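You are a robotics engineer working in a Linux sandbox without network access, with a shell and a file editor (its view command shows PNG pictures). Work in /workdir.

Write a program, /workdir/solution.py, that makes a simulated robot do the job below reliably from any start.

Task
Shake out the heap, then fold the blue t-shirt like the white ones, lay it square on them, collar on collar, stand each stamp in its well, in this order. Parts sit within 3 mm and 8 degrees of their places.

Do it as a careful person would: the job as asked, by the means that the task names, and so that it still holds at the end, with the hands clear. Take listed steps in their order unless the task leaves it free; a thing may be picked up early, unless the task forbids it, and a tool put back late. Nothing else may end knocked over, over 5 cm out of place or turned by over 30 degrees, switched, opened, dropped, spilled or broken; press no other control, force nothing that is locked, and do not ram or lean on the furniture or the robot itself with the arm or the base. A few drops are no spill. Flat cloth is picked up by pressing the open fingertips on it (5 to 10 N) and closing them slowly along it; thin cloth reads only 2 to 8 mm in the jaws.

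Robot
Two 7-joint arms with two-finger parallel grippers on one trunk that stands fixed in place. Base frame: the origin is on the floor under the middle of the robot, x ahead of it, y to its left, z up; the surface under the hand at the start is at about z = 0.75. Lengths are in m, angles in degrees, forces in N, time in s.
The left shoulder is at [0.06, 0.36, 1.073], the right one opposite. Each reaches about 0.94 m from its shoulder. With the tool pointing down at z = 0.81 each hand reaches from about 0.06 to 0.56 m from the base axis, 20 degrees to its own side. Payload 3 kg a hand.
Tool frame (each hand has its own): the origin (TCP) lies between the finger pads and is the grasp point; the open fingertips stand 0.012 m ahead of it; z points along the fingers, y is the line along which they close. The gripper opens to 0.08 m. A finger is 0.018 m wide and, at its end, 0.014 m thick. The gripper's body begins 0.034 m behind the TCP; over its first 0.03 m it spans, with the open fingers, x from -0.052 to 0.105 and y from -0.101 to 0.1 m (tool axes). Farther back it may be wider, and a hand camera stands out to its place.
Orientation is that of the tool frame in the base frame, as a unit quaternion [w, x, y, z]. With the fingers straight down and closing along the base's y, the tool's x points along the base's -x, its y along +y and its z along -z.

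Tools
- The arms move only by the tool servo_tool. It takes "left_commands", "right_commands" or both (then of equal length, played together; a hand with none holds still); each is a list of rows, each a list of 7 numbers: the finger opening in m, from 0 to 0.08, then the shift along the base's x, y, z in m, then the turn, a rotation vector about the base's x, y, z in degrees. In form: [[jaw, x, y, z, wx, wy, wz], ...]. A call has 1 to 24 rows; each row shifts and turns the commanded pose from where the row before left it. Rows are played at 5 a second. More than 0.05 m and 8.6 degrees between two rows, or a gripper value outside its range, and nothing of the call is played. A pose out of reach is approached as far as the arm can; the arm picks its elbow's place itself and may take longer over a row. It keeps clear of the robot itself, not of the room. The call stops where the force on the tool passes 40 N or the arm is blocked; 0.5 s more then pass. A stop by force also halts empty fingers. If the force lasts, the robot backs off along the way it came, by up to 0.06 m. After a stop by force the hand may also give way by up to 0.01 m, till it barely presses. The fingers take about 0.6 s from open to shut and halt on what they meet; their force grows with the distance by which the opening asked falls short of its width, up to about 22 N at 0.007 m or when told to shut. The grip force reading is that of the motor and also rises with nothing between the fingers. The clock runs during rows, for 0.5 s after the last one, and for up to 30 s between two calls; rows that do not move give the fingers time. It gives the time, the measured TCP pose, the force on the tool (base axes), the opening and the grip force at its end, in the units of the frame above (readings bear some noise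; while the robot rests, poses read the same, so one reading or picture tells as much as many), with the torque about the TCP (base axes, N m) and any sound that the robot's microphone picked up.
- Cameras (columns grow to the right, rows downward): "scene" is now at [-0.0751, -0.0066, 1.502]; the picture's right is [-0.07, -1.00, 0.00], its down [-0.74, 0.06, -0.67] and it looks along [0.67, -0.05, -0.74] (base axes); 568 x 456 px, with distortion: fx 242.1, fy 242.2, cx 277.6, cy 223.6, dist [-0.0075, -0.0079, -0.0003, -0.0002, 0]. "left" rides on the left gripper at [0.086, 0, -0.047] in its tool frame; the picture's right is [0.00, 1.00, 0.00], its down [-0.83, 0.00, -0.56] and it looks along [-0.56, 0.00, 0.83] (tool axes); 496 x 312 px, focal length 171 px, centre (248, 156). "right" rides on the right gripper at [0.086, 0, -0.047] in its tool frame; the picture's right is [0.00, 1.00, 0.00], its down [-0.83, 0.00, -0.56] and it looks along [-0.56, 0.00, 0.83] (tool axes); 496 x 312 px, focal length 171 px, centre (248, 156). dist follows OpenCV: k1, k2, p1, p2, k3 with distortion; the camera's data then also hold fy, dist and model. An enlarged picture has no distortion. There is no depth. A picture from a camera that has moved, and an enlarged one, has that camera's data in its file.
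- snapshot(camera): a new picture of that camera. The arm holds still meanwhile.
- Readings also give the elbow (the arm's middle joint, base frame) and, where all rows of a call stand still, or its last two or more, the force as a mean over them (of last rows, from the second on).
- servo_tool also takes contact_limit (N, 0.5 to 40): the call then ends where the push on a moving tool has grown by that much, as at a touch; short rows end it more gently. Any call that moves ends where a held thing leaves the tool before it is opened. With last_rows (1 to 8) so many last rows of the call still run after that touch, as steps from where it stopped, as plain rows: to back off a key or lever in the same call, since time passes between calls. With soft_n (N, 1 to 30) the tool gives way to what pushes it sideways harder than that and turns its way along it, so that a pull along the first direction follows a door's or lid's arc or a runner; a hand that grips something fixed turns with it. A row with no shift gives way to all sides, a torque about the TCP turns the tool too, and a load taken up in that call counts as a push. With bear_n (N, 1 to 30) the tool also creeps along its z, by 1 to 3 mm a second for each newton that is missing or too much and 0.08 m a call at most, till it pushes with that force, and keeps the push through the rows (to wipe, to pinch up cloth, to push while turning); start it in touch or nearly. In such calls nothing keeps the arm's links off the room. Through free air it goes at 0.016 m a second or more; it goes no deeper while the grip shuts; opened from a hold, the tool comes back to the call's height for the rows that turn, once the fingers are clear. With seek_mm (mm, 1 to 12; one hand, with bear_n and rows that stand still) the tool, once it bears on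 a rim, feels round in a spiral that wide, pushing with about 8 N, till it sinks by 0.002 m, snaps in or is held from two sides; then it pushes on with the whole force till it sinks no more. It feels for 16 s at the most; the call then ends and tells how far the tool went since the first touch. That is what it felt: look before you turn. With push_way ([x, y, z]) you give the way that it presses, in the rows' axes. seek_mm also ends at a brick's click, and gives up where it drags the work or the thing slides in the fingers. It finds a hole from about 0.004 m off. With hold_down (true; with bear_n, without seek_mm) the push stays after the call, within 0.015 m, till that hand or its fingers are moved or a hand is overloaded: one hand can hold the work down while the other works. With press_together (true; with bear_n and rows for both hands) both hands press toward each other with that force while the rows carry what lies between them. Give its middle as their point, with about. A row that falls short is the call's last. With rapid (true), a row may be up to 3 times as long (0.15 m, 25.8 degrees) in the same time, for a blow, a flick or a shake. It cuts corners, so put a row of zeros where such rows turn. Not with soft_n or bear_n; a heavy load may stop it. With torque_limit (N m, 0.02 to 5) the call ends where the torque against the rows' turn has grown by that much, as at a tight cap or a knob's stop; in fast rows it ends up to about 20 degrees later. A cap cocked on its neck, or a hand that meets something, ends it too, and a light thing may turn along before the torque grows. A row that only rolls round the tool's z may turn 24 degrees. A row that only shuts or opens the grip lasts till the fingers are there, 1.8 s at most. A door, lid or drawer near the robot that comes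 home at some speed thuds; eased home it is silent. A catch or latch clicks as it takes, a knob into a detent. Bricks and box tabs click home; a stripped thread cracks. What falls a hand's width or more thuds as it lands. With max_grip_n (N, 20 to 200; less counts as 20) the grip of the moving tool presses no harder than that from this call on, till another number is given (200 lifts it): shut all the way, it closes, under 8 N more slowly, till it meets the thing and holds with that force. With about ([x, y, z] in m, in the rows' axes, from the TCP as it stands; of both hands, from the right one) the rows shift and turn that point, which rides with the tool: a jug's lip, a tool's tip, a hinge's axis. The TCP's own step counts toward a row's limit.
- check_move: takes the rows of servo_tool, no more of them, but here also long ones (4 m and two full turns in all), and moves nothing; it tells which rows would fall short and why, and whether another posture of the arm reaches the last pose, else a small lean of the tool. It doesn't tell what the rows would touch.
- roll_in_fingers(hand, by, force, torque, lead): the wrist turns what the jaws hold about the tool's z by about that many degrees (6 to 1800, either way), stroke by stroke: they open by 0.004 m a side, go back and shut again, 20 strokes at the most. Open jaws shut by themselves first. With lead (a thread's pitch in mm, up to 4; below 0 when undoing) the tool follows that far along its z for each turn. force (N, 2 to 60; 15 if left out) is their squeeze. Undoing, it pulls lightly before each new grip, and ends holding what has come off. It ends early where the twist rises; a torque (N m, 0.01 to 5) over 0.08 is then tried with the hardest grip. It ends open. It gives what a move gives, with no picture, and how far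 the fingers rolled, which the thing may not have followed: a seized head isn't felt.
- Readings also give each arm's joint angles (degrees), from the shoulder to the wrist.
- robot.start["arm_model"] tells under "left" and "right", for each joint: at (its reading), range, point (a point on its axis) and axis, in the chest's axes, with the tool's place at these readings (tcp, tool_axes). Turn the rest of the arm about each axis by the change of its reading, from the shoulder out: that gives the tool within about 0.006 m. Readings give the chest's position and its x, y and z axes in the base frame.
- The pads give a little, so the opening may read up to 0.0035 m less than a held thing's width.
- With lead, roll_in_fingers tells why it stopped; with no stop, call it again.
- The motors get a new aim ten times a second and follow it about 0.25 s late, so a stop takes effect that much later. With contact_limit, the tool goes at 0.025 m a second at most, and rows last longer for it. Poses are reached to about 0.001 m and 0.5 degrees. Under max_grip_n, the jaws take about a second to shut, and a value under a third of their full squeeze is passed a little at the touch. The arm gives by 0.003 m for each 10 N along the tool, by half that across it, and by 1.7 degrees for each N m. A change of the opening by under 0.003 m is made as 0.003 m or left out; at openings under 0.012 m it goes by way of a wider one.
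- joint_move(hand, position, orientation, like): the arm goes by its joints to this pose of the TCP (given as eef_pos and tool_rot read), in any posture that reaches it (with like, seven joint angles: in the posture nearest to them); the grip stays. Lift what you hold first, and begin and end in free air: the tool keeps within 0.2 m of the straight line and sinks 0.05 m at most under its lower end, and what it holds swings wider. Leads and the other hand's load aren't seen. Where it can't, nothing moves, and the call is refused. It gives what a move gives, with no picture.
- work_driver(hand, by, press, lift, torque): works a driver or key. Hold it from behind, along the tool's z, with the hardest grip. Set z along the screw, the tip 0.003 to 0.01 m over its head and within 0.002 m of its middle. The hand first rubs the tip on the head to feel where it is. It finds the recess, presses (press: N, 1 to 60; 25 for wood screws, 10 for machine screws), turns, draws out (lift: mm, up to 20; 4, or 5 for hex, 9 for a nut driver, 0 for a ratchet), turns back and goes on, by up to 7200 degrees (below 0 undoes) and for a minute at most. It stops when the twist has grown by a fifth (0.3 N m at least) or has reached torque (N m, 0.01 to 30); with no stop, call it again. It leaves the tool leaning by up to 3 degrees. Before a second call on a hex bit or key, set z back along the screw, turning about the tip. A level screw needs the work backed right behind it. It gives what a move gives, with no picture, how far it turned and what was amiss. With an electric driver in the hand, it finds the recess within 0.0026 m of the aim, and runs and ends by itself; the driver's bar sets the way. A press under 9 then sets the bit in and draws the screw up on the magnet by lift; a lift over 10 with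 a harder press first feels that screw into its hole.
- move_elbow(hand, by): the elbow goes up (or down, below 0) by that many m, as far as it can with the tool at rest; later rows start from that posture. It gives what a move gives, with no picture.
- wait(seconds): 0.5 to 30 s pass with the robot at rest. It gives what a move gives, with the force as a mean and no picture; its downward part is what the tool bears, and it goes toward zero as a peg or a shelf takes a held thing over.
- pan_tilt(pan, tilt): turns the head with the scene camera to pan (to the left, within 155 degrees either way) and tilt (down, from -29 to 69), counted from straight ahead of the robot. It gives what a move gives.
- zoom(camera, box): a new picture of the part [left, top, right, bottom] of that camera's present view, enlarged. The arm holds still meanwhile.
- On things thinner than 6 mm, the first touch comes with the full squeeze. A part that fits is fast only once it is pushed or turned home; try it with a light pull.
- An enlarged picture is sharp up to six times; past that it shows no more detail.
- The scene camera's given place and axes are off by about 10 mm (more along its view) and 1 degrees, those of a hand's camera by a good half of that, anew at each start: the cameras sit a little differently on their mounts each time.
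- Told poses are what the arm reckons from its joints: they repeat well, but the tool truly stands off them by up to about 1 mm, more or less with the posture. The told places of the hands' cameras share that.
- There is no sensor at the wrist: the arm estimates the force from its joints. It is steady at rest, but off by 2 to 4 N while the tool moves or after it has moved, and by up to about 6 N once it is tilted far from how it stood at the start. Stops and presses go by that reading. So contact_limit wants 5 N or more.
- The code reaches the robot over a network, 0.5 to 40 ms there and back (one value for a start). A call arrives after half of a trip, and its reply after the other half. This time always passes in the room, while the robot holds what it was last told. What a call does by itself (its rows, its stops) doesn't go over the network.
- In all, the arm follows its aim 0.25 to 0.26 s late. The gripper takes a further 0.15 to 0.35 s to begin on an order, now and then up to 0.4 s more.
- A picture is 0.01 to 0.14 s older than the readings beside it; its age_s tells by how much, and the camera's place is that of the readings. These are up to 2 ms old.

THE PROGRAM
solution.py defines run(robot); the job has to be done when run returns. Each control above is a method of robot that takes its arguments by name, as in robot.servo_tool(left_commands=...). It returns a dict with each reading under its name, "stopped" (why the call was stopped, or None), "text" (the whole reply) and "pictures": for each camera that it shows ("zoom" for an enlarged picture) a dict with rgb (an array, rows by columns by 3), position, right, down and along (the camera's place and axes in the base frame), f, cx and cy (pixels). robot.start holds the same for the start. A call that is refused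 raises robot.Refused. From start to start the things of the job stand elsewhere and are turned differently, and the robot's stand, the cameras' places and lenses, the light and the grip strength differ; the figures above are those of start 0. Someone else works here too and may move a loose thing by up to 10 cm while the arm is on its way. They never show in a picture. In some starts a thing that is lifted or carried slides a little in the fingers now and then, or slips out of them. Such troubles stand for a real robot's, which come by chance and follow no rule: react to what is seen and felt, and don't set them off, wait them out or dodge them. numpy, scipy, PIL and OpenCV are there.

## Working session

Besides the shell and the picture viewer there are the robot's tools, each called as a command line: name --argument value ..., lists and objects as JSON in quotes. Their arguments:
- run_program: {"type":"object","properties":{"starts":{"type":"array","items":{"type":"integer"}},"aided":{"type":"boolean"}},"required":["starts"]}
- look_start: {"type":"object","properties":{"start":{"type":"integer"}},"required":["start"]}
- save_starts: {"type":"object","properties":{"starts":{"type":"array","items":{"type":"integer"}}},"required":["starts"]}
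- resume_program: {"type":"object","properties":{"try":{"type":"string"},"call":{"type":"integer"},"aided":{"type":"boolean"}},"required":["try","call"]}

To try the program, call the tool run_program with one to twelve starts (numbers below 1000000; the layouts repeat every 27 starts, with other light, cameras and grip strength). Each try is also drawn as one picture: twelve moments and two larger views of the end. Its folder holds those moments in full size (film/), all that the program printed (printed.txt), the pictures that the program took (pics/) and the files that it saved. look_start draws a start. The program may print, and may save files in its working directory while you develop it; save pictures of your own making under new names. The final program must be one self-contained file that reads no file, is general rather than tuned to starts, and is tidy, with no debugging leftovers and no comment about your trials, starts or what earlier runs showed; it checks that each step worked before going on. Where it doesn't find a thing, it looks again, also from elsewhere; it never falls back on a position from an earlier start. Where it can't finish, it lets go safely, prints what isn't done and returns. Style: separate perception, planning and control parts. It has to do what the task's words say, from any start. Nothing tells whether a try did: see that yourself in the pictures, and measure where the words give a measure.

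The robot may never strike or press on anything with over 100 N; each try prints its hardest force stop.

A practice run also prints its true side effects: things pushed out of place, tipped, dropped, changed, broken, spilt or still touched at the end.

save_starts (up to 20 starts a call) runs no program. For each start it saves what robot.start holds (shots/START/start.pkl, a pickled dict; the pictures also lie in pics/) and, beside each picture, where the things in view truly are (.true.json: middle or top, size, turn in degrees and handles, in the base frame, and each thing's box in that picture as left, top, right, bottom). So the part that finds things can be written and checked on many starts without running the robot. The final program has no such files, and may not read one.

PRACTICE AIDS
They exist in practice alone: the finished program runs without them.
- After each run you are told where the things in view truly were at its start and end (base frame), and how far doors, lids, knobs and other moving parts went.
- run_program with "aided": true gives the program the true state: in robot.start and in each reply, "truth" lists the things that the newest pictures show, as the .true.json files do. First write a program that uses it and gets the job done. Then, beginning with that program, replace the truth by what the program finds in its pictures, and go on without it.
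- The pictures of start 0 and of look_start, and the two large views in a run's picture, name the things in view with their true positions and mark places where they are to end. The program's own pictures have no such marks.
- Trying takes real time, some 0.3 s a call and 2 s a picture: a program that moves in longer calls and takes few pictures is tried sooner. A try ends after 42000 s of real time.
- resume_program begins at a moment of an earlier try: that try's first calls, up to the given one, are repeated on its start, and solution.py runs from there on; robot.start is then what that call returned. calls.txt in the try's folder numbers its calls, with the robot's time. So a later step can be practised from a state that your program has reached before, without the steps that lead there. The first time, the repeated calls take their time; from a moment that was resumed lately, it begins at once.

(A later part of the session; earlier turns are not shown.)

```bash
cd /workdir && cat src/d1_reach.py src/d3_shirt_plan.py
```

```text
TRAVEL_HEIGHT = TABLE + 0.11
HAND_BALLS = np.array([[0, y, -0.067, 0.034] for y in (-0.072, -0.036, 0, 0.036, 0.072)]
                      + [[0.086, 0, -0.052, 0.026], [0.055, 0, -0.07, 0.022], [0, 0, -0.012, 0.024]]
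                      + [[0, 0, z, 0.048] for z in (-0.125, -0.18, -0.245)])
ARM_BALLS = np.array([[s, 0, 0.055] for s in (0, 0.25, 0.5, 0.75, 1)] + [[s, 0.085, 0.045] for s in (0, 0.2, 0.4)])


def other_hand(hand):
    return HANDS[hand == "left"]


def arm_joints(hand, pose):
    """Elbow (held high) and wrist of an arm in this pose, and the level direction toward its inner side."""
    shoulder, pointing = SHOULDER[hand], pose.R[..., 2]
    flange = pose.p - 0.207 * pointing
    side = unit(np.cross(UP, flange - shoulder))
    wrist = flange + 0.088 * unit(np.cross(side, pointing))
    span = np.linalg.norm(wrist - shoulder, axis=-1, keepdims=True)
    line = (wrist - shoulder) / span
    along = np.clip((0.3266 ** 2 - 0.3928 ** 2 + span ** 2) / (2 * span), -0.326, 0.326)
    elbow = shoulder + along * line + np.sqrt(0.3266 ** 2 - along ** 2) * unit(UP - line * line[..., 2:])
    return elbow, wrist, -SIDE[hand] * side


def balls_at(middles, radii):
    return np.concatenate([middles, np.broadcast_to(radii, middles.shape[:-1])[..., None]], axis=-1)


def tool_balls(pose, balls):
    return balls_at(pose.p[..., None, :] + balls[:, :3] @ pose.R.swapaxes(-1, -2), balls[:, 3])


def arm_balls(hand, pose):
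    """Balls (x, y, z, radius) that cover hand and forearm, and the reach that the arm has to spare."""
    elbow, wrist, inward = (point[..., None, :] for point in arm_joints(hand, pose))
    forearm = balls_at(wrist + (elbow - wrist) * ARM_BALLS[:, :1] + inward * ARM_BALLS[:, 1:2], ARM_BALLS[:, 2])
    return (np.concatenate([tool_balls(pose, HAND_BALLS), forearm], axis=-2),
            0.715 - np.linalg.norm(wrist[..., 0, :] - SHOULDER[hand], axis=-1))


def ball_gap(balls, others):
    """The smallest gap between each set of balls and one set of others."""
    gaps = (cdist(balls.reshape(-1, 4)[:, :3], others[:, :3]) - others[:, 3]).min(axis=1)
    return (gaps.reshape(balls.shape[:-1]) - balls[..., 3]).min(axis=-1)


def wrist_middle(hand, point):
    """The hand's heading at which its wrist is halfway between the stops."""
    line = point - SHOULDER[hand]
    return np.degrees(np.arctan2(line[..., 1], line[..., 0])) + 135 * SIDE[hand]


def wrist_room(hand, pose):
    """Degrees that the wrist can still roll before its stop."""
    return 164 - abs(pose.az - wrist_middle(hand, pose.p))


def pose_cost(hand, pose, obstacles=None):
    """How awkward a pose is: near the end of the reach or of the wrist's roll, tilted, or close to obstacles."""
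    balls, spare = arm_balls(hand, pose)
    cost = ((pose.lean / 40) ** 2 + (pose.roll / 20) ** 2 + np.maximum(0, 10 - wrist_room(hand, pose)) / 12
            + np.maximum(0, 0.015 - spare) * 200 + np.maximum(0, spare - 0.44) * 30)
    if obstacles is not None:
        fingers = np.array([[0, s * (pose.jaw / 2 + 0.008), z, 0.012] for s in (-1, 1) for z in (0.002, -0.015)])
        cost += np.maximum(0, 0.006 - ball_gap(np.concatenate([balls, tool_balls(pose, fingers)], axis=-2), obstacles)) * 500
    return cost


def viewing_poses(hand, point, height, side, wish, firmness, obstacles):
    """Poses, best first, from which the hand's camera sees a point clear of the fingers, side degrees off its middle."""
    options = []
    for az, lean in product(np.round(wish.az / 15) * 15 + np.arange(-360, 361, 15), (12, 0, -8, 24, 36)):
        R = Pose(point, az, lean).R
        sight = R @ CAMERA_AXES @ [np.tan(np.radians(side)), -0.3, 1.0]
        pose = Pose(point + sight * height / sight[2] - R @ CAMERA_IN_TOOL, az, lean)
        if wrist_room(hand, pose) > -5:
            unwished = abs(lean - wish.lean) / 30 + abs(az - wish.az) / 150
            options.append((pose_cost(hand, pose, obstacles) + firmness * unwished, pose))
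    return [pose for _, pose in sorted(options, key=lambda option: option[0])]


def sample_legs(start, legs):
    """The hands' poses, row by row, along legs."""
    hands = [hand for hand in HANDS if any(hand in leg for leg in legs)]
    now, path = dict(start), []
    for leg in legs:
        step, count = leg.get("step", 0.048), leg.get("rows", 1)
        spin = leg.get("spin", 8.0 if step <= 0.05 else 15.0)
        for hand in hands:
            a, b = now[hand], leg.get(hand, now[hand])
            angle = np.hypot(b.az - a.az, b.lean - a.lean) + abs(b.roll - a.roll)
            count = int(max(count, np.ceil(np.linalg.norm(b.p - a.p) / step - 1e-6), np.ceil(angle / spin)))
        path += [{hand: now[hand].toward(leg.get(hand, now[hand]), (i + 1) / count) for hand in hands}
                 for i in range(count)]
        now.update(path[-1])
    return path


def gap_along(start, legs):
    """The smallest gap between the arms along legs."""
    path = sample_legs(start, [{**leg, "step": 0.06, "spin": 20} for leg in legs])
    return min(ball_gap(*[arm_balls(hand, {**start, **poses}[hand])[0] for hand in HANDS]) for poses in path)


def travel_legs(start, goals):
    """Legs up, across and down to the goals; two hands go together, or in turn where that keeps them farther apart."""
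    def high(pose):
        return pose.but(z=max(pose.p[2], TRAVEL_HEIGHT))

    rise = {hand: high(start[hand]) for hand in goals if start[hand].p[2] < TRAVEL_HEIGHT - 0.015}
    across = {hand: high(goal) for hand, goal in goals.items()}
    down = {hand: goal for hand, goal in goals.items() if goal.p[2] < TRAVEL_HEIGHT}
    ways = [[across]]
    if len(goals) == 2 and gap_along({**start, **rise}, ways[0]) < 0.045:
        ways += [[{hand: across[hand]} for hand in order] for order in permutations(HANDS)]
        ways.sort(key=lambda way: -round(gap_along({**start, **rise}, way), 2))
    return [{**leg, "step": 0.035 if leg is down else 0.09} for leg in [rise, *ways[0], down] if leg]


def parking_pose(hand, present):
    """A pose out of the way of the other arm and of the scene camera."""
    if hand == "left":
        return Pose([0.45, 0.48, 1.08], np.clip(present.az, 5, 200), 10)
    return Pose([0.42, -0.58, 1.08], np.clip(present.az, -200, -20), 10)
OPEN_EDGE = Polynomial([0.158, -0.02])
FOLDED_EDGE = Polynomial([0.086, 0.027])
TILTS = np.array(list(product((0, -8, -15, 8, 16, 22, 28, 34, 40, 46), (0, -15, 15))))
COST_LIMIT = 12.0


@dataclass
class Grip:
    """The path of the fingertips from a pinch on, the opening before it, and the hand's wished heading."""
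    path: np.ndarray
    jaw: float
    az: float
    slack: float = 45.0
    period: float = 180.0


def grip_options(hand, grip, present, obstacles):
    """Ways in which a hand can follow a grip, best first: cost, poses and the balls that cover the arm at each."""
    az = np.round(wrist_middle(hand, grip.path[0]) / 15) * 15 + grip.az % 15 + np.arange(-180, 166, 15)
    lean, roll = TILTS.T[:, :, None]
    tips = 0.012 * np.cos(np.radians(lean)) + 0.008 * np.sin(np.radians(abs(lean)))
    poses = Pose(grip.path + tips[..., None] * UP, az[:, None, None], lean, roll, grip.jaw)
    balls = arm_balls(hand, poses)[0]
    cost = pose_cost(hand, poses, obstacles) + 500 * np.maximum(0, TABLE + 0.05 - balls[..., :5, 2].min(axis=-1))
    cost += np.maximum(0, -lean) / 30
    cost[:, (TILTS[:, 0] > 40) | (TILTS[:, 1] != 0), 0] = np.inf
    options, points = [], np.arange(len(grip.path))
    for i, urge in product(range(len(az)), (0, 1.5, -2.1)):
        best = np.argmin(cost[i] - urge * lean / 40, axis=0)
        total = (0.7 * cost[i, best, points].max() + 0.8 * cost[i, best[0], 0] + abs(az[i] - present.az) / 300
                 + (wrap(az[i] - grip.az, grip.period) / grip.slack) ** 2)
        path = [Pose(poses.p[tilt, j], az[i], *TILTS[tilt], grip.jaw) for j, tilt in enumerate(best)]
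        raised = [arm_balls(hand, pose.but(z=TRAVEL_HEIGHT))[0] for pose in (path[0], path[-1])]
        options.append((total, path, [*balls[i, best, points], *raised]))
    return sorted(options, key=lambda option: option[0])[:40]


def plan_grips(grips, present, obstacles):
    """The cost and each hand's poses for doing the grips, one for a hand, at the same time."""
    options = [grip_options(hand, grip, present[hand], obstacles) for hand, grip in grips.items()]
    best = (np.inf, None)
    for choice in product(*options):
        cost = sum(option[0] for option in choice)
        if len(choice) == 2 and cost < best[0]:
            gap = min(ball_gap(first, second) for first, second in zip(choice[0][2], choice[1][2]))
            cost += 40 * max(0, 0.06 - gap) + 1000 * max(0, 0.038 - gap)
        if cost < best[0]:
            best = (cost, {hand: option[1] for hand, option in zip(grips, choice)})
    return best


def share_out(grips, present, obstacles):
    """Plans in playing order: both grips at once if the arms can do that, else one after the other."""
    cost, plan = min((plan_grips(dict(zip(hands, grips)), present, obstacles) for hands in permutations(HANDS, len(grips))),
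                     key=lambda planned: planned[0])
    LOG("    plan", round(cost, 1), {h[0]: (round(q[0].az), [int(p.lean) for p in q]) for h, q in plan.items()})  #D
    if len(grips) == 2 and cost > COST_LIMIT:
        return [plan for grip in grips for plan in share_out([grip], present, obstacles)]
    if cost > 2 * COST_LIMIT:
        raise Trouble("the shirt lies out of reach")
    return [plan]


def tip_grip(hand, point, inward):
    """Pinches a corner so that the cloth will lead toward the other hand when both point ahead."""
    return Grip(np.array([at_height(point, TABLE + 0.001), at_height(point, TABLE + 0.06)]), 0.035,
                inward + (70 if hand == "left" else -90), period=360)


def arc(start, end, height):
    angles = np.linspace(0, np.pi, 7)[:, None]
    return start + (end - start) * (1 - np.cos(angles)) / 2 + height * np.linalg.norm(end - start) / 2 * np.sin(angles) * UP


def folding_place(edge, board_side, obstacles):
    """Where the open shirt is best laid: its hem on the table, its collar in reach, and clear of other things."""
    def cost(hem):
        overlap = np.maximum(0, depth_inside(hem + SHIRT, obstacles) + obstacles[:, 3] + 0.012)
        reach = [np.linalg.norm(hem + spot - SHOULDER[hand][:2]) for hand, spot in
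                 (("left", (0.39, 0.12)), ("right", (0.39, 0.0)), ("left", (0.3, 0.02)))]
        return np.sum((overlap / 0.02) ** 2) + np.sum((np.maximum(0, np.array(reach) - 0.81) / 0.02) ** 2) + ((hem[0] - edge - 0.05) / 0.04) ** 2

    spots = [np.array([edge + x, board_side - y]) for x in np.arange(0.0, 0.13, 0.01) for y in np.arange(0.17, 0.27, 0.01)]
    return Body(at_height(min(spots, key=cost), CLOTH), np.eye(3))


def holding_reach(z):
    return np.interp(z, (0.8, 1.0, 1.2, 1.37), (0.885, 0.925, 0.925, 0.885))


def holding_pose(hand, point):
    """The pose in which a hand holds cloth up at a point."""
    line = np.asarray(point) - SHOULDER[hand]
    reach = np.linalg.norm(line[:2])
    lean = np.interp(reach, (0.55, 0.88), (0, 40)) + np.interp(point[2], (0.85, 1.35), (0, np.interp(reach, (0.35, 0.6), (10, 50))))
    return Pose(point - max(0, reach - holding_reach(point[2])) * unit(at_height(line, 0)), heading(line) + 5 * SIDE[hand], lean, jaw=0)


def holding_leg(middle, width, step):
    """Both hands side by side about a middle, or as near to it as both reach."""
    ahead = SHOULDER["left"][0] + np.sqrt(holding_reach(middle[2]) ** 2 - (abs(middle[1]) + SHOULDER["left"][1] - width / 2) ** 2)
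    spots = {hand: [min(middle[0], ahead), middle[1] + SIDE[hand] * width / 2, middle[2]] for hand in HANDS}
    return {**{hand: holding_pose(hand, np.array(spot)) for hand, spot in spots.items()}, "step": step}


def corner_grip(point):
    """Pinches a corner of the hem that lies toward the robot."""
    return Grip(np.array([at_height(point, TABLE + 0.001), at_height(point, TABLE + 0.06)]), 0.035, 0, period=360)


def side_grips(outline, frame, side, edge, obstacles):
    """Folds over the sleeve and the hem's corner on one side, as far as they stick out."""
    local = frame.local(outline) * [1, side, 1]
    sleeve = np.argmax(np.where(local[:, 0] > 0.22, local[:, 1] + 0.15 * local[:, 0], -1))
    hem = np.argmax(np.where((local[:, 0] < 0.15) & (outline[:, 0] > edge + 0.002), local[:, 1] - 0.7 * local[:, 0], -1))
    grips = []
    for index, bend, insets in ((sleeve, 0.01, ((0.003, 0.022), (-0.005, 0.038), (-0.015, 0.054))), (hem, 0.022, ((-0.018, 0.014),))):
        excess = local[index, 1] - FOLDED_EDGE(local[index, 0])
        starts = [frame.world((local[index] - [*inset, 0]) * [1, side, 1]) for inset in insets]
        start = max(starts, key=lambda spot: min(0.03, ball_gap(balls_at(spot[None] + 0.01 * UP, 0), obstacles)))
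        if excess > 0.05:
            way = 2 * (side * frame.local(start)[1] - FOLDED_EDGE(local[index, 0]) - bend)
        else:
            way = 2 * excess
        if excess > 0.014:
            goal = at_height(start - side * way * frame.R[:, 1], TABLE + 0.016)
            grips.append(Grip(arc(at_height(start, TABLE + 0.001), goal, 0.85), 0.035, heading(frame.R[:, 0]), 60))
    return grips


def end_grips(outline, frame, spots, jaw):
    """Both corners at the near end of a panel follow spots (along the frame's axis, up)."""
    sides = [side * (side_edge(outline, frame, side, np.array([0.03]))[0] - 0.016) for side in (1, -1)]
    return [Grip(frame.world([[x, y, z] for x, z in spots]), jaw, heading(frame.R[:, 1]), 90) for y in sides]


def left_reach(frame):
    """How far along a frame's axis the left hand can well hold the left side of the folded shirt."""
    along, across, _ = frame.local(SHOULDER["left"])
    return along + np.sqrt(0.84 ** 2 - (across - 0.06) ** 2)


def hem_grips(outline, frame, edge):
    """Folds the lower part of the long strip up toward the collar, after drawing the strip within reach."""
    crease = frame.local(outline)[:, 0].max() - PILE_LENGTH - 0.016
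    start = max(0.016, edge + 0.02 - frame.p[0])
    back = max(0, 2 * crease - start - left_reach(frame))
    over = arc(np.array([start - back, 0, 0.02]), np.array([2 * crease - start - back, 0, 0.03]), 0.7)
    return end_grips(outline, frame, [(start, -0.001), *over[:, ::2]], 0.032)


def turning_grips(outline, frame, edge):
    """Takes the packet by the corners of its fold and lays it over, face up."""
    end = max(min(0.38, left_reach(frame)), edge + 0.27 - frame.p[0])
    spots = [(0.016, 0.008), (0.04, 0.1), (0.1, 0.2), (0.11, 0.27), (end - 0.26, 0.27), (end - 0.245, 0.215), (end - 0.17, 0.17),
             (end - 0.08, 0.1), (end, 0.03)]
    return end_grips(outline, frame, spots, 0.04)


def stacking_poses(packet, pile):
    """The right hand's poses that take the packet by its fold, hang it up, turn it round and draw it onto the pile."""
    def poses(frame, az, spots):
        upright = [Pose(frame.world([x, 0, z]), az + wrap(heading(frame.R[:, 0]), 180), jaw=0) for x, z in spots]
        return [min((pose.but(roll=roll) for roll in range(-42, 43, 6)), key=lambda q: pose_cost("right", q)) for pose in upright]

    return (poses(packet, -90, ((0.016, 0.016), (0.035, 0.09), (0.08, 0.19), (0.1, 0.29))),
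            poses(pile, -270, ((0.2, 0.25), (0.19, 0.16), (0.12, 0.115), (0.0, 0.06), (-0.096, 0.026))))
```

```bash
cd /workdir && cat src/e1_arms.py src/e2_survey.py
```

```text
class Trouble(Exception):
    """A step did not go as planned."""


class Arms:
    """Moves the hands along legs. A leg is a dict with the hands' goal poses and, if wanted,
    step (m a row), spin (degrees a row) and rows (the least number of rows)."""

    def __init__(self, robot):
        self.robot, self.state = robot, dict(robot.start)
        self.pose = {}
        for hand in HANDS:
            tool = self.tool(hand)
            self.pose[hand] = Pose(tool.p, wrist_middle(hand, tool.p), jaw=min(0.08, self.width(hand))).fitted(tool.p, tool.R)

    def tool(self, hand):
        w, x, y, z = self.state[hand + "_tool_rot"]
        return Body(self.state[hand + "_eef_pos"], Rotation.from_quat([x, y, z, w]).as_matrix())

    def width(self, hand):
        return self.state[hand + "_width"]

    def force(self, hand):
        return np.array(self.state[hand + "_wrist_force"])

    def call(self, name, **arguments):
        try:
            reply = getattr(self.robot, name)(**arguments)
        except self.robot.Refused as refusal:
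            raise Trouble(f"the robot refused {name}: {refusal}") from refusal
        self.state.update({key: value for key, value in reply.items() if key != "pictures"})
        return reply

    def commands(self, path):
        rows, before = {hand + "_commands": [] for hand in path[0]}, dict(self.pose)
        for poses in path:
            for hand, pose in poses.items():
                step = (pose.jaw, *(pose.p - before[hand].p), *turn_vector(pose.R @ before[hand].R.T))
                rows[hand + "_commands"].append([float(value) for value in step])
            before.update(poses)
        return rows

    def can(self, *legs):
        """Whether the robot expects to follow these legs in full."""
        path = sample_legs(self.pose, [{**leg, "step": 0.5, "spin": 60, "rows": 1} for leg in legs])
        try:
            text = self.call("check_move", **self.commands(path[:24]))["text"]
        except Trouble:
            return False
        if "would fall short" in text: LOG("   check:", text[:200])  #D
        return "would fall short" not in text

    def attempt(self, *legs, **options):
        """Plays the legs; False if the robot was stopped or fell short."""
        path = sample_legs(self.pose, legs)
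        while path:
            part, path = path[:24], path[24:]
            rows = self.commands(part)
            table = np.concatenate(list(rows.values()))
            if np.linalg.norm(table[:, 1:4], axis=1).max() > 0.0499 or np.linalg.norm(table[:, 4:], axis=1).max() > 8.55:
                rows["rapid"] = True
            stopped = self.call("servo_tool", **rows, **options)["stopped"]
            self.pose.update(part[-1])
            tools = {hand: self.tool(hand) for hand in part[-1]}
            short = [hand for hand, tool in tools.items() if np.linalg.norm(tool.p - self.pose[hand].p) > 0.014
                     or np.linalg.norm(turn_vector(tool.R @ self.pose[hand].R.T)) > 5]
            if stopped or short:
                LOG("   !!", short, str(stopped)[:110], [(t.p - self.pose[h].p).round(3) for h, t in tools.items()], TEXT(self.state))  #D
                for hand, tool in tools.items():
                    self.pose[hand] = self.pose[hand].fitted(tool.p, tool.R)
                return False
        return True

    def run(self, *legs, **options):
        if not self.attempt(*legs, **options):
            raise Trouble("a hand could not follow its path")

    def travel(self, still=0, **goals):
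        """Brings hands to their goals through free air."""
        self.run(*travel_legs(self.pose, goals), *[goals] * still)

    def settle(self, hand, goal):
        """Brings the measured pose to the goal more closely than one move does."""
        for _ in range(2):
            tool, aim = self.tool(hand), self.pose[hand]
            miss, twist = goal.p - tool.p, goal.R @ tool.R.T
            if np.linalg.norm(miss * [1, 1, 0.3]) > 0.0005 or np.linalg.norm(turn_vector(twist)) > 0.7:
                self.run({hand: aim.fitted(aim.p + miss, twist @ aim.R), "rows": 2})

    def lift_elbows(self, *hands):
        for hand in hands:
            sag = arm_joints(hand, self.pose[hand])[0][2] - self.state[hand + "_elbow"][2]
            if sag > 0.04:
                self.call("move_elbow", hand=hand, by=float(sag))
                LOG("   elbow", hand, round(sag, 3), STATE(self))  #D

    def let_go(self):
        """Puts down whatever the hands hold, opens them and raises them."""
        for hand in HANDS:
            pose = self.pose[hand]
            if pose.jaw < 0.002 and pose.p[2] > TABLE + 0.07 and self.width(hand) > 0.001:
                self.attempt({hand: pose.but(z=TABLE + 0.12 if pose.p[2] > TABLE + 0.12 else None)})
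                self.attempt({hand: self.pose[hand].but(z=TABLE + 0.04)}, contact_limit=6)
        for hand in HANDS:
            opened = self.pose[hand].but(jaw=max(self.pose[hand].jaw, 0.04))
            self.attempt({hand: opened}, {hand: opened.but(z=max(opened.p[2], TRAVEL_HEIGHT))})

    @contextmanager
    def recovering(self):
        """Frees the hands after a step that went wrong, so that it can be tried again."""
        try:
            yield
        except Trouble as trouble:
            LOG("TROUBLE", trouble)  #D
            self.let_go()

    def park(self, *hands):
        goals = {hand: parking_pose(hand, self.pose[hand]) for hand in hands}
        if goals := {hand: goal for hand, goal in goals.items() if np.linalg.norm(goal.p - self.pose[hand].p) > 0.01}:
            self.travel(**goals)
            self.lift_elbows(*goals)


class Eyes:
    """Takes enlarged pictures of places, with the cameras' measured mounts."""

    def __init__(self, arms):
        self.arms = arms
        self.mounts = {camera: np.zeros(6) for camera in (*HANDS, "scene")}
        self.whole = {camera: View(arms.call("snapshot", camera=camera)["pictures"][camera], camera)
                      for camera in self.mounts}
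        self.in_tool = {hand: relative(arms.tool(hand), Body(*self.whole[hand].told)) for hand in HANDS}

    def see(self, camera, point, size):
        """A view of the given size in metres around a point, from where the camera is."""
        whole = self.whole[camera]
        if camera in HANDS:
            place = combined(self.arms.tool(camera), self.in_tool[camera])
            whole.told = (place.p, place.R)
        whole.remount(self.mounts[camera])
        full = np.array(whole.rgb.shape[1::-1])
        half = full * np.clip(size * whole.scale(point) / full[1], 1 / 6, 1) / 2
        middle = np.clip(whole.pixels(point), half, full - half)
        box = [int(round(value)) for value in (*(middle - half), *(middle + half))]
        picture = self.arms.call("zoom", camera=camera, box=box)["pictures"]["zoom"]
        KEEP(self, camera, picture)  #D
        return View(picture, camera, self.mounts[camera])

    def look(self, hand, point, size, height, side=0.0, az=None, lean=12.0):
        """Brings a hand's camera over a point and takes a view of it."""
        arms, other = self.arms, other_hand(hand)
        wish = Pose(point, arms.pose[hand].az if az is None else az, lean)
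        other_arm = arm_balls(other, arms.pose[other])[0] + [0, 0, 0, 0.05]
        for pose in viewing_poses(hand, point, height, side, wish, 1 if az is None else 3, other_arm)[:30:3]:
            if arms.can(*travel_legs(arms.pose, {hand: pose})):
                arms.travel(still=1, **{hand: pose})
                return self.see(hand, point, size)
        raise Trouble("no view from the hand's camera can be reached")
class Table:
    """What is where: found by looking, and kept up to date."""

    def __init__(self, arms, eyes):
        self.arms, self.eyes = arms, eyes
        self.holder = self.pile = self.edge = self.board_side = None
        self.stamps, self.seated = {}, set()

    def search(self, name, spot, hand, near=None):
        """Looks for something: where it was, with the scene camera, then with a hand's camera all over its side."""
        if near is not None and (found := spot(self.eyes.look(hand, near, 0.5, 0.34))) is not None:
            return found
        side = SIDE[hand]
        for x, y in ((0.65, 0.2 if side > 0 else -0.5), (0.6, 0.0 if side > 0 else -0.3)):
            if (found := spot(self.eyes.see("scene", np.array([x, y, TABLE]), 0.55))) is not None:
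                return found
        for x, y in product((0.6, 0.75, 0.45), (0.2, 0.4, 0.0) if side > 0 else (-0.5, -0.3, -0.7)):
            with suppress(Trouble):
                if (found := spot(self.eyes.look(hand, np.array([x, y, TABLE]), 0.5, 0.34))) is not None:
                    return found
        raise Trouble(f"the {name} was not found")

    def measure_mount(self, hand, marks, body, sight):
        """Views a marked body from several sides and works out how the hand's camera sits; returns the body."""
        level, ahead, sign = body.p[2], heading(body.p - SHOULDER[hand]), SIDE[hand]
        for _ in range(3):
            sightings = []
            for az, lean, height, side in ((260, 12, 0.26, -20), (180, -8, 0.2, 28), (95, 0, 0.2, -28), (85, 36, 0.18, 25),
                                           (15, 36, 0.2, -10)):
                view = self.eyes.look(hand, body.p, 0.3, height, sign * side, ahead + sign * az, lean)
                if (seen := sight(view)) is not None:
                    body = seen[0]
                    sightings.append((view, seen[1]))
            if len(sightings) >= 4:
                mount, body, miss = calibrate(on_floor(marks), body, level, sightings)
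                LOG("mount", hand, len(sightings), (mount[:3] * 1000).round(1), mount[3:].round(2), body.p.round(4), turn_vector(body.R).round(1), round(miss, 2))  #D
                if miss < 2.5:
                    self.eyes.mounts[hand] = mount
                    return body
        raise Trouble(f"the {hand} camera could not be calibrated")

    def survey(self):
        def wells(view):
            if (rough := spot_holder(view)) is not None:
                holder, share = fit_holder([view], rough)
                return (holder, view.pixels(holder.world(on_floor(WELLS)))) if share > 0.6 else None

        self.arms.park(*HANDS)
        self.pile = self.measure_mount("right", PRINT, self.search("white pile", spot_pile, "right")[0], spot_pile)
        self.pile = Body(at_height(self.pile.p, PILE_TOP), turn(heading(self.pile.R[:, 0]) * UP))
        self.arms.park("right")
        self.holder = self.measure_mount("left", WELLS, self.search("stamp holder", spot_holder, "left"), wells)
        for back in (0.18, 0.26, 0.12):
            view = self.eyes.look("left", at_height(self.holder.p - [back, 0.08, 0], TABLE), 1.0, 0.36, az=160)
            self.edge = find_table_edge(view, self.holder.p[1] + np.linspace(-0.25, 0.1, 30))
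            if self.edge is not None:
                self.board_side = find_board_side(view, self.holder)
                LOG("edge", self.edge, "board", self.board_side)  #D
                return
        raise Trouble("the table's edge was not found")

    def find_pile(self):
        self.pile = self.search("white pile", spot_pile, "right", self.pile.p)[0]

    def check_holder(self):
        """Measures the holder's pose anew and sees which stamps stand in their wells."""
        for again in range(3):
            if again:
                self.holder = self.search("stamp holder", lambda view: spot_holder(view, self.seated), "left", self.holder.p)
            views = [self.eyes.look("left", self.holder.p, 0.22, 0.21, side) for side in (-18, 18)]
            standing = [well_poses(colour, self.holder, -WELL_DEPTH)[0] for colour in self.seated]
            holder, share = fit_holder(views, self.holder, standing)
            LOG("  holder", holder.p.round(4), turn_vector(holder.R).round(1), round(share, 2))  #D
            if share > 0.55:
                break
        else:
            raise Trouble("the stamp holder could not be measured")
        self.holder = holder
        for colour in sorted(self.seated):
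            self.stamps[colour] = well_poses(colour, holder, -WELL_DEPTH)[0]
            stamp, share = refit_stamp(colour, views, self.stamps[colour], holder)
            LOG("    seated?", colour, round(share, 2), ((relative(holder, stamp).p - at_height(WELLS[colour], 0)) * 1000).round(1), round(relative(holder, stamp).tilt))  #D
            if share < 0.6 or not is_seated(colour, stamp, holder):
                self.seated.remove(colour)

    def inspect_stamp(self, colour, near):
        """The stamp's pose from close views around a place, or None."""
        for az in (None, 20):
            views = [self.eyes.look("left", near, 0.15, 0.19, side, az) for side in (-24, 24)]
            heads = find_knobs(colour, views, near, 0.12)
            if not heads:
                return None
            stamp, share = fit_stamp(colour, views, heads, self.holder)
            LOG("  inspect", colour, stamp.p.round(4), round(stamp.tilt), round(share, 2), TRUE(self.arms, colour, stamp))  #D
            if share > 0.52:
                return stamp
            near = at_height(heads[0], TABLE + 0.025)
        return None

    def overviews(self, middle):
        return [self.eyes.look("left", at_height(middle, TABLE), 0.45, 0.34, side, az=90) for side in (-16, 16)]

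    def find_stamp(self, colour, views=None):
        """Looks for a stamp where it was last, then in overviews of ever more of the table."""
        last = self.stamps.get(colour)
        stamp = last and self.inspect_stamp(colour, last.world(HEAD / 2))
        board = np.array([self.edge + 0.16, self.board_side + 0.09, TABLE])
        middles = [last.p] if last else [board]
        middles += [board + [x, y, 0] for x, y in product((0, 0.2), (0, -0.2, 0.2))]
        while stamp is None and middles:
            middle = middles.pop(0)
            with suppress(Trouble):
                views = views or self.overviews(middle)
                heads = find_knobs(colour, views, middle, 0.32)
                for head in heads[:1] + [head for head in heads if np.linalg.norm(head - heads[0]) > 0.07]:
                    stamp = stamp or self.inspect_stamp(colour, at_height(head, TABLE + 0.025))
            views = None
        if stamp is None:
            self.stamps.pop(colour, None)
            raise Trouble(f"the {colour} stamp was not found")
        self.stamps[colour] = stamp
        return stamp

    def obstacles(self, but=None):
        pile = np.c_[pile_outline(self.pile) - 0.015 * UP, np.full(len(pile_outline(self.pile)), 0.015)]
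        return np.vstack([stamp_balls(stamp for colour, stamp in self.stamps.items() if colour != but),
                          holder_balls(self.holder), pile])
```

```bash
cd /workdir && cat src/e4_shirt.py
```

```text
class ClothHands:
    """Pinches, carries and releases cloth."""

    def __init__(self, table):
        self.table, self.arms, self.eyes = table, table.arms, table.eyes

    def holding(self):
        return [hand for hand in HANDS if self.arms.pose[hand].jaw == 0 and self.arms.width(hand) > 0.0012]

    def obstacles(self):
        board = [[self.table.edge + x, self.table.board_side + 0.008, TABLE, 0.008] for x in np.arange(0.05, 0.36, 0.03)]
        return np.vstack([self.table.obstacles(), board])

    def press(self, poses):
        """Sets the open fingertips on the cloth till they press on it."""
        arms = self.arms
        arms.travel(still=1, **{hand: pose.but(by=0.018 * UP) for hand, pose in poses.items()})
        free = {hand: arms.force(hand)[2] for hand in poses}
        for _ in range(4):
            arms.attempt({**poses, "step": 0.006})
            push = {hand: arms.force(hand)[2] - free[hand] for hand in poses}
            LOG("    press", {h[0]: (arms.tool(h).p.round(4).tolist(), round(float(f), 1)) for h, f in push.items()})  #D
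            poses = {hand: arms.pose[hand].but(by=0.0003 * (force - 8) * UP) for hand, force in push.items() if not 4 < force < 16}
            if not poses:
                return

    def carry(self, plan):
        """Pinches the cloth at the first of each hand's poses and follows the others."""
        self.press({hand: poses[0] for hand, poses in plan.items()})
        legs = [{**{hand: pose.but(jaw=0) for hand, pose in zip(plan, poses)}, "step": 0.04}
                for poses in list(zip(*plan.values()))[1:]]
        self.arms.attempt({hand: self.arms.pose[hand].but(jaw=0) for hand in plan}, *legs, max_grip_n=200)
        LOG("    carried", {h[0]: self.arms.width(h) for h in plan})  #D

    def release(self, *hands, jaw=0.035):
        opened = {hand: self.arms.pose[hand].but(jaw=jaw) for hand in hands}
        self.arms.attempt(opened, {hand: pose.but(z=max(pose.p[2], TRAVEL_HEIGHT)) for hand, pose in opened.items()})

    def fold(self, grips):
        for plan in share_out(grips, self.arms.pose, self.obstacles()):
            self.arms.park(*[hand for hand in HANDS if hand not in plan])
            self.carry(plan)
            self.release(*plan)

    def top_view(self, middle, size, z=CLOTH):
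        """A view of the whole shirt from the right hand's camera, and the shirt's outline."""
        self.arms.park("left")
        for _ in range(4):
            view = self.eyes.look("right", at_height(middle, z), size, 0.92 * size, az=0, lean=24)
            outline = shirt_outline([view], middle, z)
            if outline is None:
                outline = self.table.search("blue shirt", lambda seen: shirt_outline([seen], [0.6, -0.2], z, 0.6), "right")
            elif view.clear(view.pixels(outline + 0.03 * (outline - outline.mean(axis=0)))).all():
                return view, outline
            middle, size = (outline.min(axis=0) + outline.max(axis=0)) / 2, min(0.6, size + 0.04)
        raise Trouble("the blue shirt could not be seen whole")


class Unfolding(ClothHands):
    """Shakes the heap out and lays the shirt open, face down, with its collar away from the robot."""

    def __init__(self, table):
        super().__init__(table)
        self.place = folding_place(table.edge, table.board_side, self.obstacles())
        self.middle = np.array([max(table.edge + 0.2, 0.56), self.place.p[1], CLOTH])
        LOG("place", self.place.p.round(3), "edge", table.edge)  #D

    def take_tip(self, hand, tips):
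        """Pinches the first of the tips that the hand reaches; whether it then holds cloth."""
        other_arm = arm_balls(other_hand(hand), self.arms.pose[other_hand(hand)])[0] + [0, 0, 0, 0.04]
        for point, inward in tips:
            cost, plan = plan_grips({hand: tip_grip(hand, point, inward)}, self.arms.pose, np.vstack([self.obstacles(), other_arm]))
            LOG("  tip", hand, point.round(3), round(inward), "cost", round(cost, 1), round(plan[hand][0].az), plan[hand][0].lean, NEAR(point))  #D
            if cost < COST_LIMIT and point[0] > self.table.edge + 0.02:
                self.carry(plan)
                return hand in self.holding()
        return False

    def pick_up(self, toward):
        """Takes the shirt by a cuff or another corner, if possible on the side that toward points to."""
        view, outline = self.top_view(self.middle, 0.44)
        middle, size = outline.mean(axis=0), np.ptp(outline, axis=0).max() + 0.08
        if size < 0.38:
            views = [self.eyes.look("right", middle, size, 0.36, side, az=0) for side in (-20, 20)]
            outline = shirt_outline([view, *views], middle)
        if outline is None:
            raise Trouble("the blue shirt was moved")
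        tips = find_tips(outline, middle - 0.08 * toward)
        hand = "left" if np.linalg.norm((tips[0][0] - SHOULDER["left"])[:2]) < 0.83 else "right"
        self.arms.park(other_hand(hand))
        self.take_tip(hand, tips)
        return hand

    def hang(self, hand, spot):
        """Lets the shirt hang from one hand over a spot and shakes it."""
        heights = (0.55, 0.62, 0.55, 0.62, 0.55)
        legs = [{hand: holding_pose(hand, at_height(spot, TABLE + height)), "step": 0.1} for height in heights]
        self.arms.run({hand: holding_pose(hand, at_height(self.middle, TABLE + 0.35)), "step": 0.08}, *legs)

    def trail(self, hand, start, way, end_height):
        """Hangs the shirt up and lets it trail on the table along a way."""
        self.hang(hand, start)
        spots = ((start, 0.51), (start + 0.3 * way, 0.43), (start + way, end_height))
        self.arms.run(*[{hand: holding_pose(hand, at_height(spot, TABLE + height)), "step": 0.06} for spot, height in spots])

    def put_down(self, hand):
        """Lays the shirt down with the held corner toward the left hand."""
        self.trail(hand, self.middle + [0.14, -0.06, 0], np.array([-0.25, 0.15, 0]), 0.035)
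        self.release(hand)

    def take_lowest(self, hand):
        """The free hand takes the corner that hangs lowest from the other one."""
        holder = other_hand(hand)
        start, way = self.middle + [0.05, -0.06 * SIDE[holder], 0], np.array([-0.17, 0.31 * SIDE[holder], 0])
        self.arms.park(hand)
        self.trail(holder, start, way, 0.26)
        outline = shirt_outline([self.eyes.look(hand, start + 0.15 * way, 0.34, 0.32, az=0, lean=24)], start, reach=0.25)
        if outline is None:
            raise Trouble("the shirt does not trail on the table")
        return self.take_tip(hand, [corner_at(outline, np.argmin(outline @ way))])

    def stretch(self):
        """Holds the shirt taut between the hands and shakes it; returns their distance and the parts they hold."""
        arms, middle = self.arms, np.array([self.middle[0] - 0.09, self.middle[1], TABLE + 0.5])
        width = np.clip(np.linalg.norm(arms.pose["left"].p - arms.pose["right"].p) + 0.03, 0.3, 0.4)
        arms.run(holding_leg(middle, width, 0.08))
        apart = {hand: arms.pose[hand].but(by=[0, SIDE[hand] * (0.56 - width) / 2, 0]) for hand in HANDS}
        arms.attempt({**apart, "step": 0.01}, contact_limit=5.5)
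        width = arms.tool("left").p[1] - arms.tool("right").p[1] - 0.015
        arms.run(*[holding_leg(middle + [shift, 0, shift], width, 0.14) for shift in (0, 0.05, -0.03, 0.05, -0.03, 0)])
        for _ in range(3):
            arms.call("wait", seconds=0.5)
            view = self.eyes.see("scene", middle - 0.17 * UP, 0.62)
            if hold := find_hold(view, arms.tool("left").p, arms.tool("right").p):
                return width, hold
        return width, None

    def lay(self, width, end, height):
        """Draws the stretched shirt over the table, away from the robot."""
        spots = ((-0.39, 0.41, 0.08), (-0.34, 0.28, 0.06), (-0.1, 0.09, 0.06), (0, height, 0.04))
        self.arms.run(*[holding_leg([end + x, self.middle[1], TABLE + z], width, step) for x, z, step in spots])

    def take_free_sleeve(self, hand, width):
        """Lays out the shirt held by a cuff and the hem, and moves the hand from the hem to the other cuff."""
        self.lay(width, self.middle[0] + 0.14, 0.075)
        self.release(hand)
        near = self.middle + [-0.05, 0.07 * SIDE[hand], 0]
        outline = shirt_outline([self.eyes.look(hand, near, 0.36, 0.33, az=0, lean=24)], near, reach=0.25)
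        if outline is not None:
            way = np.where(outline[:, 0] < self.middle[0], outline @ [-1, SIDE[hand], 0], -np.inf)
            self.take_tip(hand, [corner_at(outline, np.argmax(way))])

    def hold_by_cuffs(self, toward):
        """Changes grip till the shirt hangs from both cuffs; returns the distance of the hands."""
        newest = "left"
        for _ in range(14):
            holding = self.holding()
            LOG(" holding", holding, STATE(self.arms))  #D
            with suppress(Trouble):
                if not holding:
                    newest = self.pick_up(toward)
                    if self.holding() == ["right"]:
                        self.put_down("right")
                        toward = unit([-1, 0.6, 0])
                elif len(holding) == 1:
                    newest = other_hand(holding[0])
                    if not self.take_lowest(newest):
                        self.arms.park(newest)
                else:
                    width, hold = self.stretch()
                    if hold == ("cuff", "cuff"):
                        return width
                    if hold:
                        newest = HANDS[hold.index("hem")]
                        self.take_free_sleeve(newest, width)
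                    elif newest in self.holding():
                        self.release(other_hand(newest))
        raise Trouble("the shirt could not be taken by its cuffs")

    def hang_by_hem(self):
        """Takes the hem of the laid shirt by its corners and shakes the shirt out; returns the distance of the hands."""
        arms = self.arms
        corners = find_hem(self.top_view(self.place.world([0.21, 0, 0]), 0.54)[1])
        if corners is None:
            raise Trouble("the hem does not lie flat")
        plan = plan_grips({hand: corner_grip(corners[hand]) for hand in HANDS}, arms.pose, self.obstacles())[1]
        LOG("  hem", [(NEAR(q[0].p), round(q[0].az), int(q[0].lean)) for q in plan.values()])  #D
        self.carry(plan)
        width = np.linalg.norm(corners["left"] - corners["right"]) - 0.02
        spots = ((0.16, 0.2, 0.06), (0.27, 0.36, 0.06), *[(0.27, z, 0.1) for z in (0.58, 0.48, 0.58, 0.48, 0.58, 0.48)])
        arms.run(*[holding_leg(self.place.world([x, 0, z]), width, step) for x, z, step in spots])
        if len(self.holding()) < 2:
            raise Trouble("the hem slipped out of the fingers")
        return width

    def spread(self, width):
        """Lays the shirt that hangs by its hem down from the collar on, drawing it toward the robot."""
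        spots = ((0.47, 0.46, 0.05), (0.46, 0.41, 0.03), (0.36, 0.33, 0.05), (0.15, 0.12, 0.05), (0.017, 0.025, 0.04))
        legs = [holding_leg(self.place.world([x, 0, z]), width, step) for x, z, step in spots]
        self.arms.run(*legs)
        self.release(*HANDS)

    def free_hands(self):
        """Lays down what the hands still hold in the middle of the free table."""
        if len(self.holding()) == 2:
            self.arms.attempt(holding_leg(at_height(self.middle, TABLE + 0.45), 0.32, 0.06))
            self.release("right")
        for hand in self.holding():
            with suppress(Trouble):
                self.arms.park(other_hand(hand))
                self.put_down(hand)
        self.arms.let_go()


class Folding(ClothHands):
    """Folds the open shirt and lays it on the pile."""

    def fold_sides(self, frame):
        """Returns the long strip's frame and outline."""
        edges = {1: OPEN_EDGE, -1: OPEN_EDGE}
        outline = self.top_view(frame.world([0.21, 0, 0]), 0.54)[1]
        for side in (1, -1):
            frame = fit_panel(outline, frame, 0.21, edges)
            for _ in range(3):
                grips = side_grips(outline, frame, side, self.table.edge, self.obstacles())
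                LOG("  side", side, frame.p.round(3), round(heading(frame.R[:, 0])), (side_edge(outline, frame, side, np.arange(0.02, 0.41, 0.06)) * 1000).round(), len(grips))  #D
                if not grips:
                    break
                self.fold(grips)
                outline = self.top_view(frame.world([0.21, 0, 0]), 0.54)[1]
                frame = fit_panel(outline, frame, 0.21, {-side: edges[-side]})
            edges[side] = FOLDED_EDGE
        return fit_panel(outline, frame, 0.34, edges), outline

    def fold_hem(self, frame, outline):
        """Returns the frame at the middle of the packet's fold."""
        for _ in range(3):
            self.fold(hem_grips(outline, frame, self.table.edge))
            outline = self.top_view(frame.world([0.3, 0, 0]), 0.4)[1]
            frame = fit_panel(outline, frame, 0.14, {1: FOLDED_EDGE, -1: FOLDED_EDGE})
            LOG("  packet", frame.p.round(3), round(heading(frame.R[:, 0])), frame.local(outline).min(0).round(3), frame.local(outline).max(0).round(3))  #D
            if frame.local(outline)[:, 0].max() < 0.38:
                return frame, outline
        raise Trouble("the hem could not be folded up")

    def turn_over(self, frame, outline):
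        """Returns the frame at the middle of the packet's fold."""
        grips = turning_grips(outline, frame, self.table.edge)
        self.fold(grips)
        frame = Body(at_height((grips[0].path[-1] + grips[1].path[-1]) / 2, CLOTH), turn(180 * UP) @ frame.R)
        outline = self.top_view(frame.world([0.1, 0, 0]), 0.4)[1]
        frame = fit_panel(outline, frame, 0.14, {1: FOLDED_EDGE, -1: FOLDED_EDGE})
        LOG("  turned", frame.p.round(3), round(heading(frame.R[:, 0])), frame.local(outline).min(0).round(3), frame.local(outline).max(0).round(3), TRUTH.get("blue t-shirt", {}).get("top_z"))  #D
        return frame

    def stack(self, packet):
        arms, table = self.arms, self.table
        table.find_pile()
        lift, drape = stacking_poses(packet, table.pile)
        self.carry({"right": [lift[0].but(jaw=0.05, roll=0), *lift[1:]]})
        if not self.holding():
            raise Trouble("the folded shirt was not picked up")
        self.eyes.see("scene", lift[-1].p - 0.1 * UP, 0.35)  #D
        arms.run({"right": drape[0], "spin": 8.4})
        seen = spot_pile(self.eyes.see("right", table.pile.p, 0.34))
        LOG("  pile while hanging", seen and table.pile.local(seen[0].p).round(4))  #D
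        arms.run(*[{"right": pose, "step": 0.03} for pose in drape[1:]])
        LOG("  set", STATE(arms))  #D
        self.release("right", jaw=0.05)
        outline = self.top_view(table.pile.p, 0.36, PILE_TOP + 0.01)[1]
        LOG("  stacked", table.pile.local(outline).min(0).round(3), table.pile.local(outline).max(0).round(3), TRUTH.get("blue t-shirt", {}).get("top_z"))  #D
```

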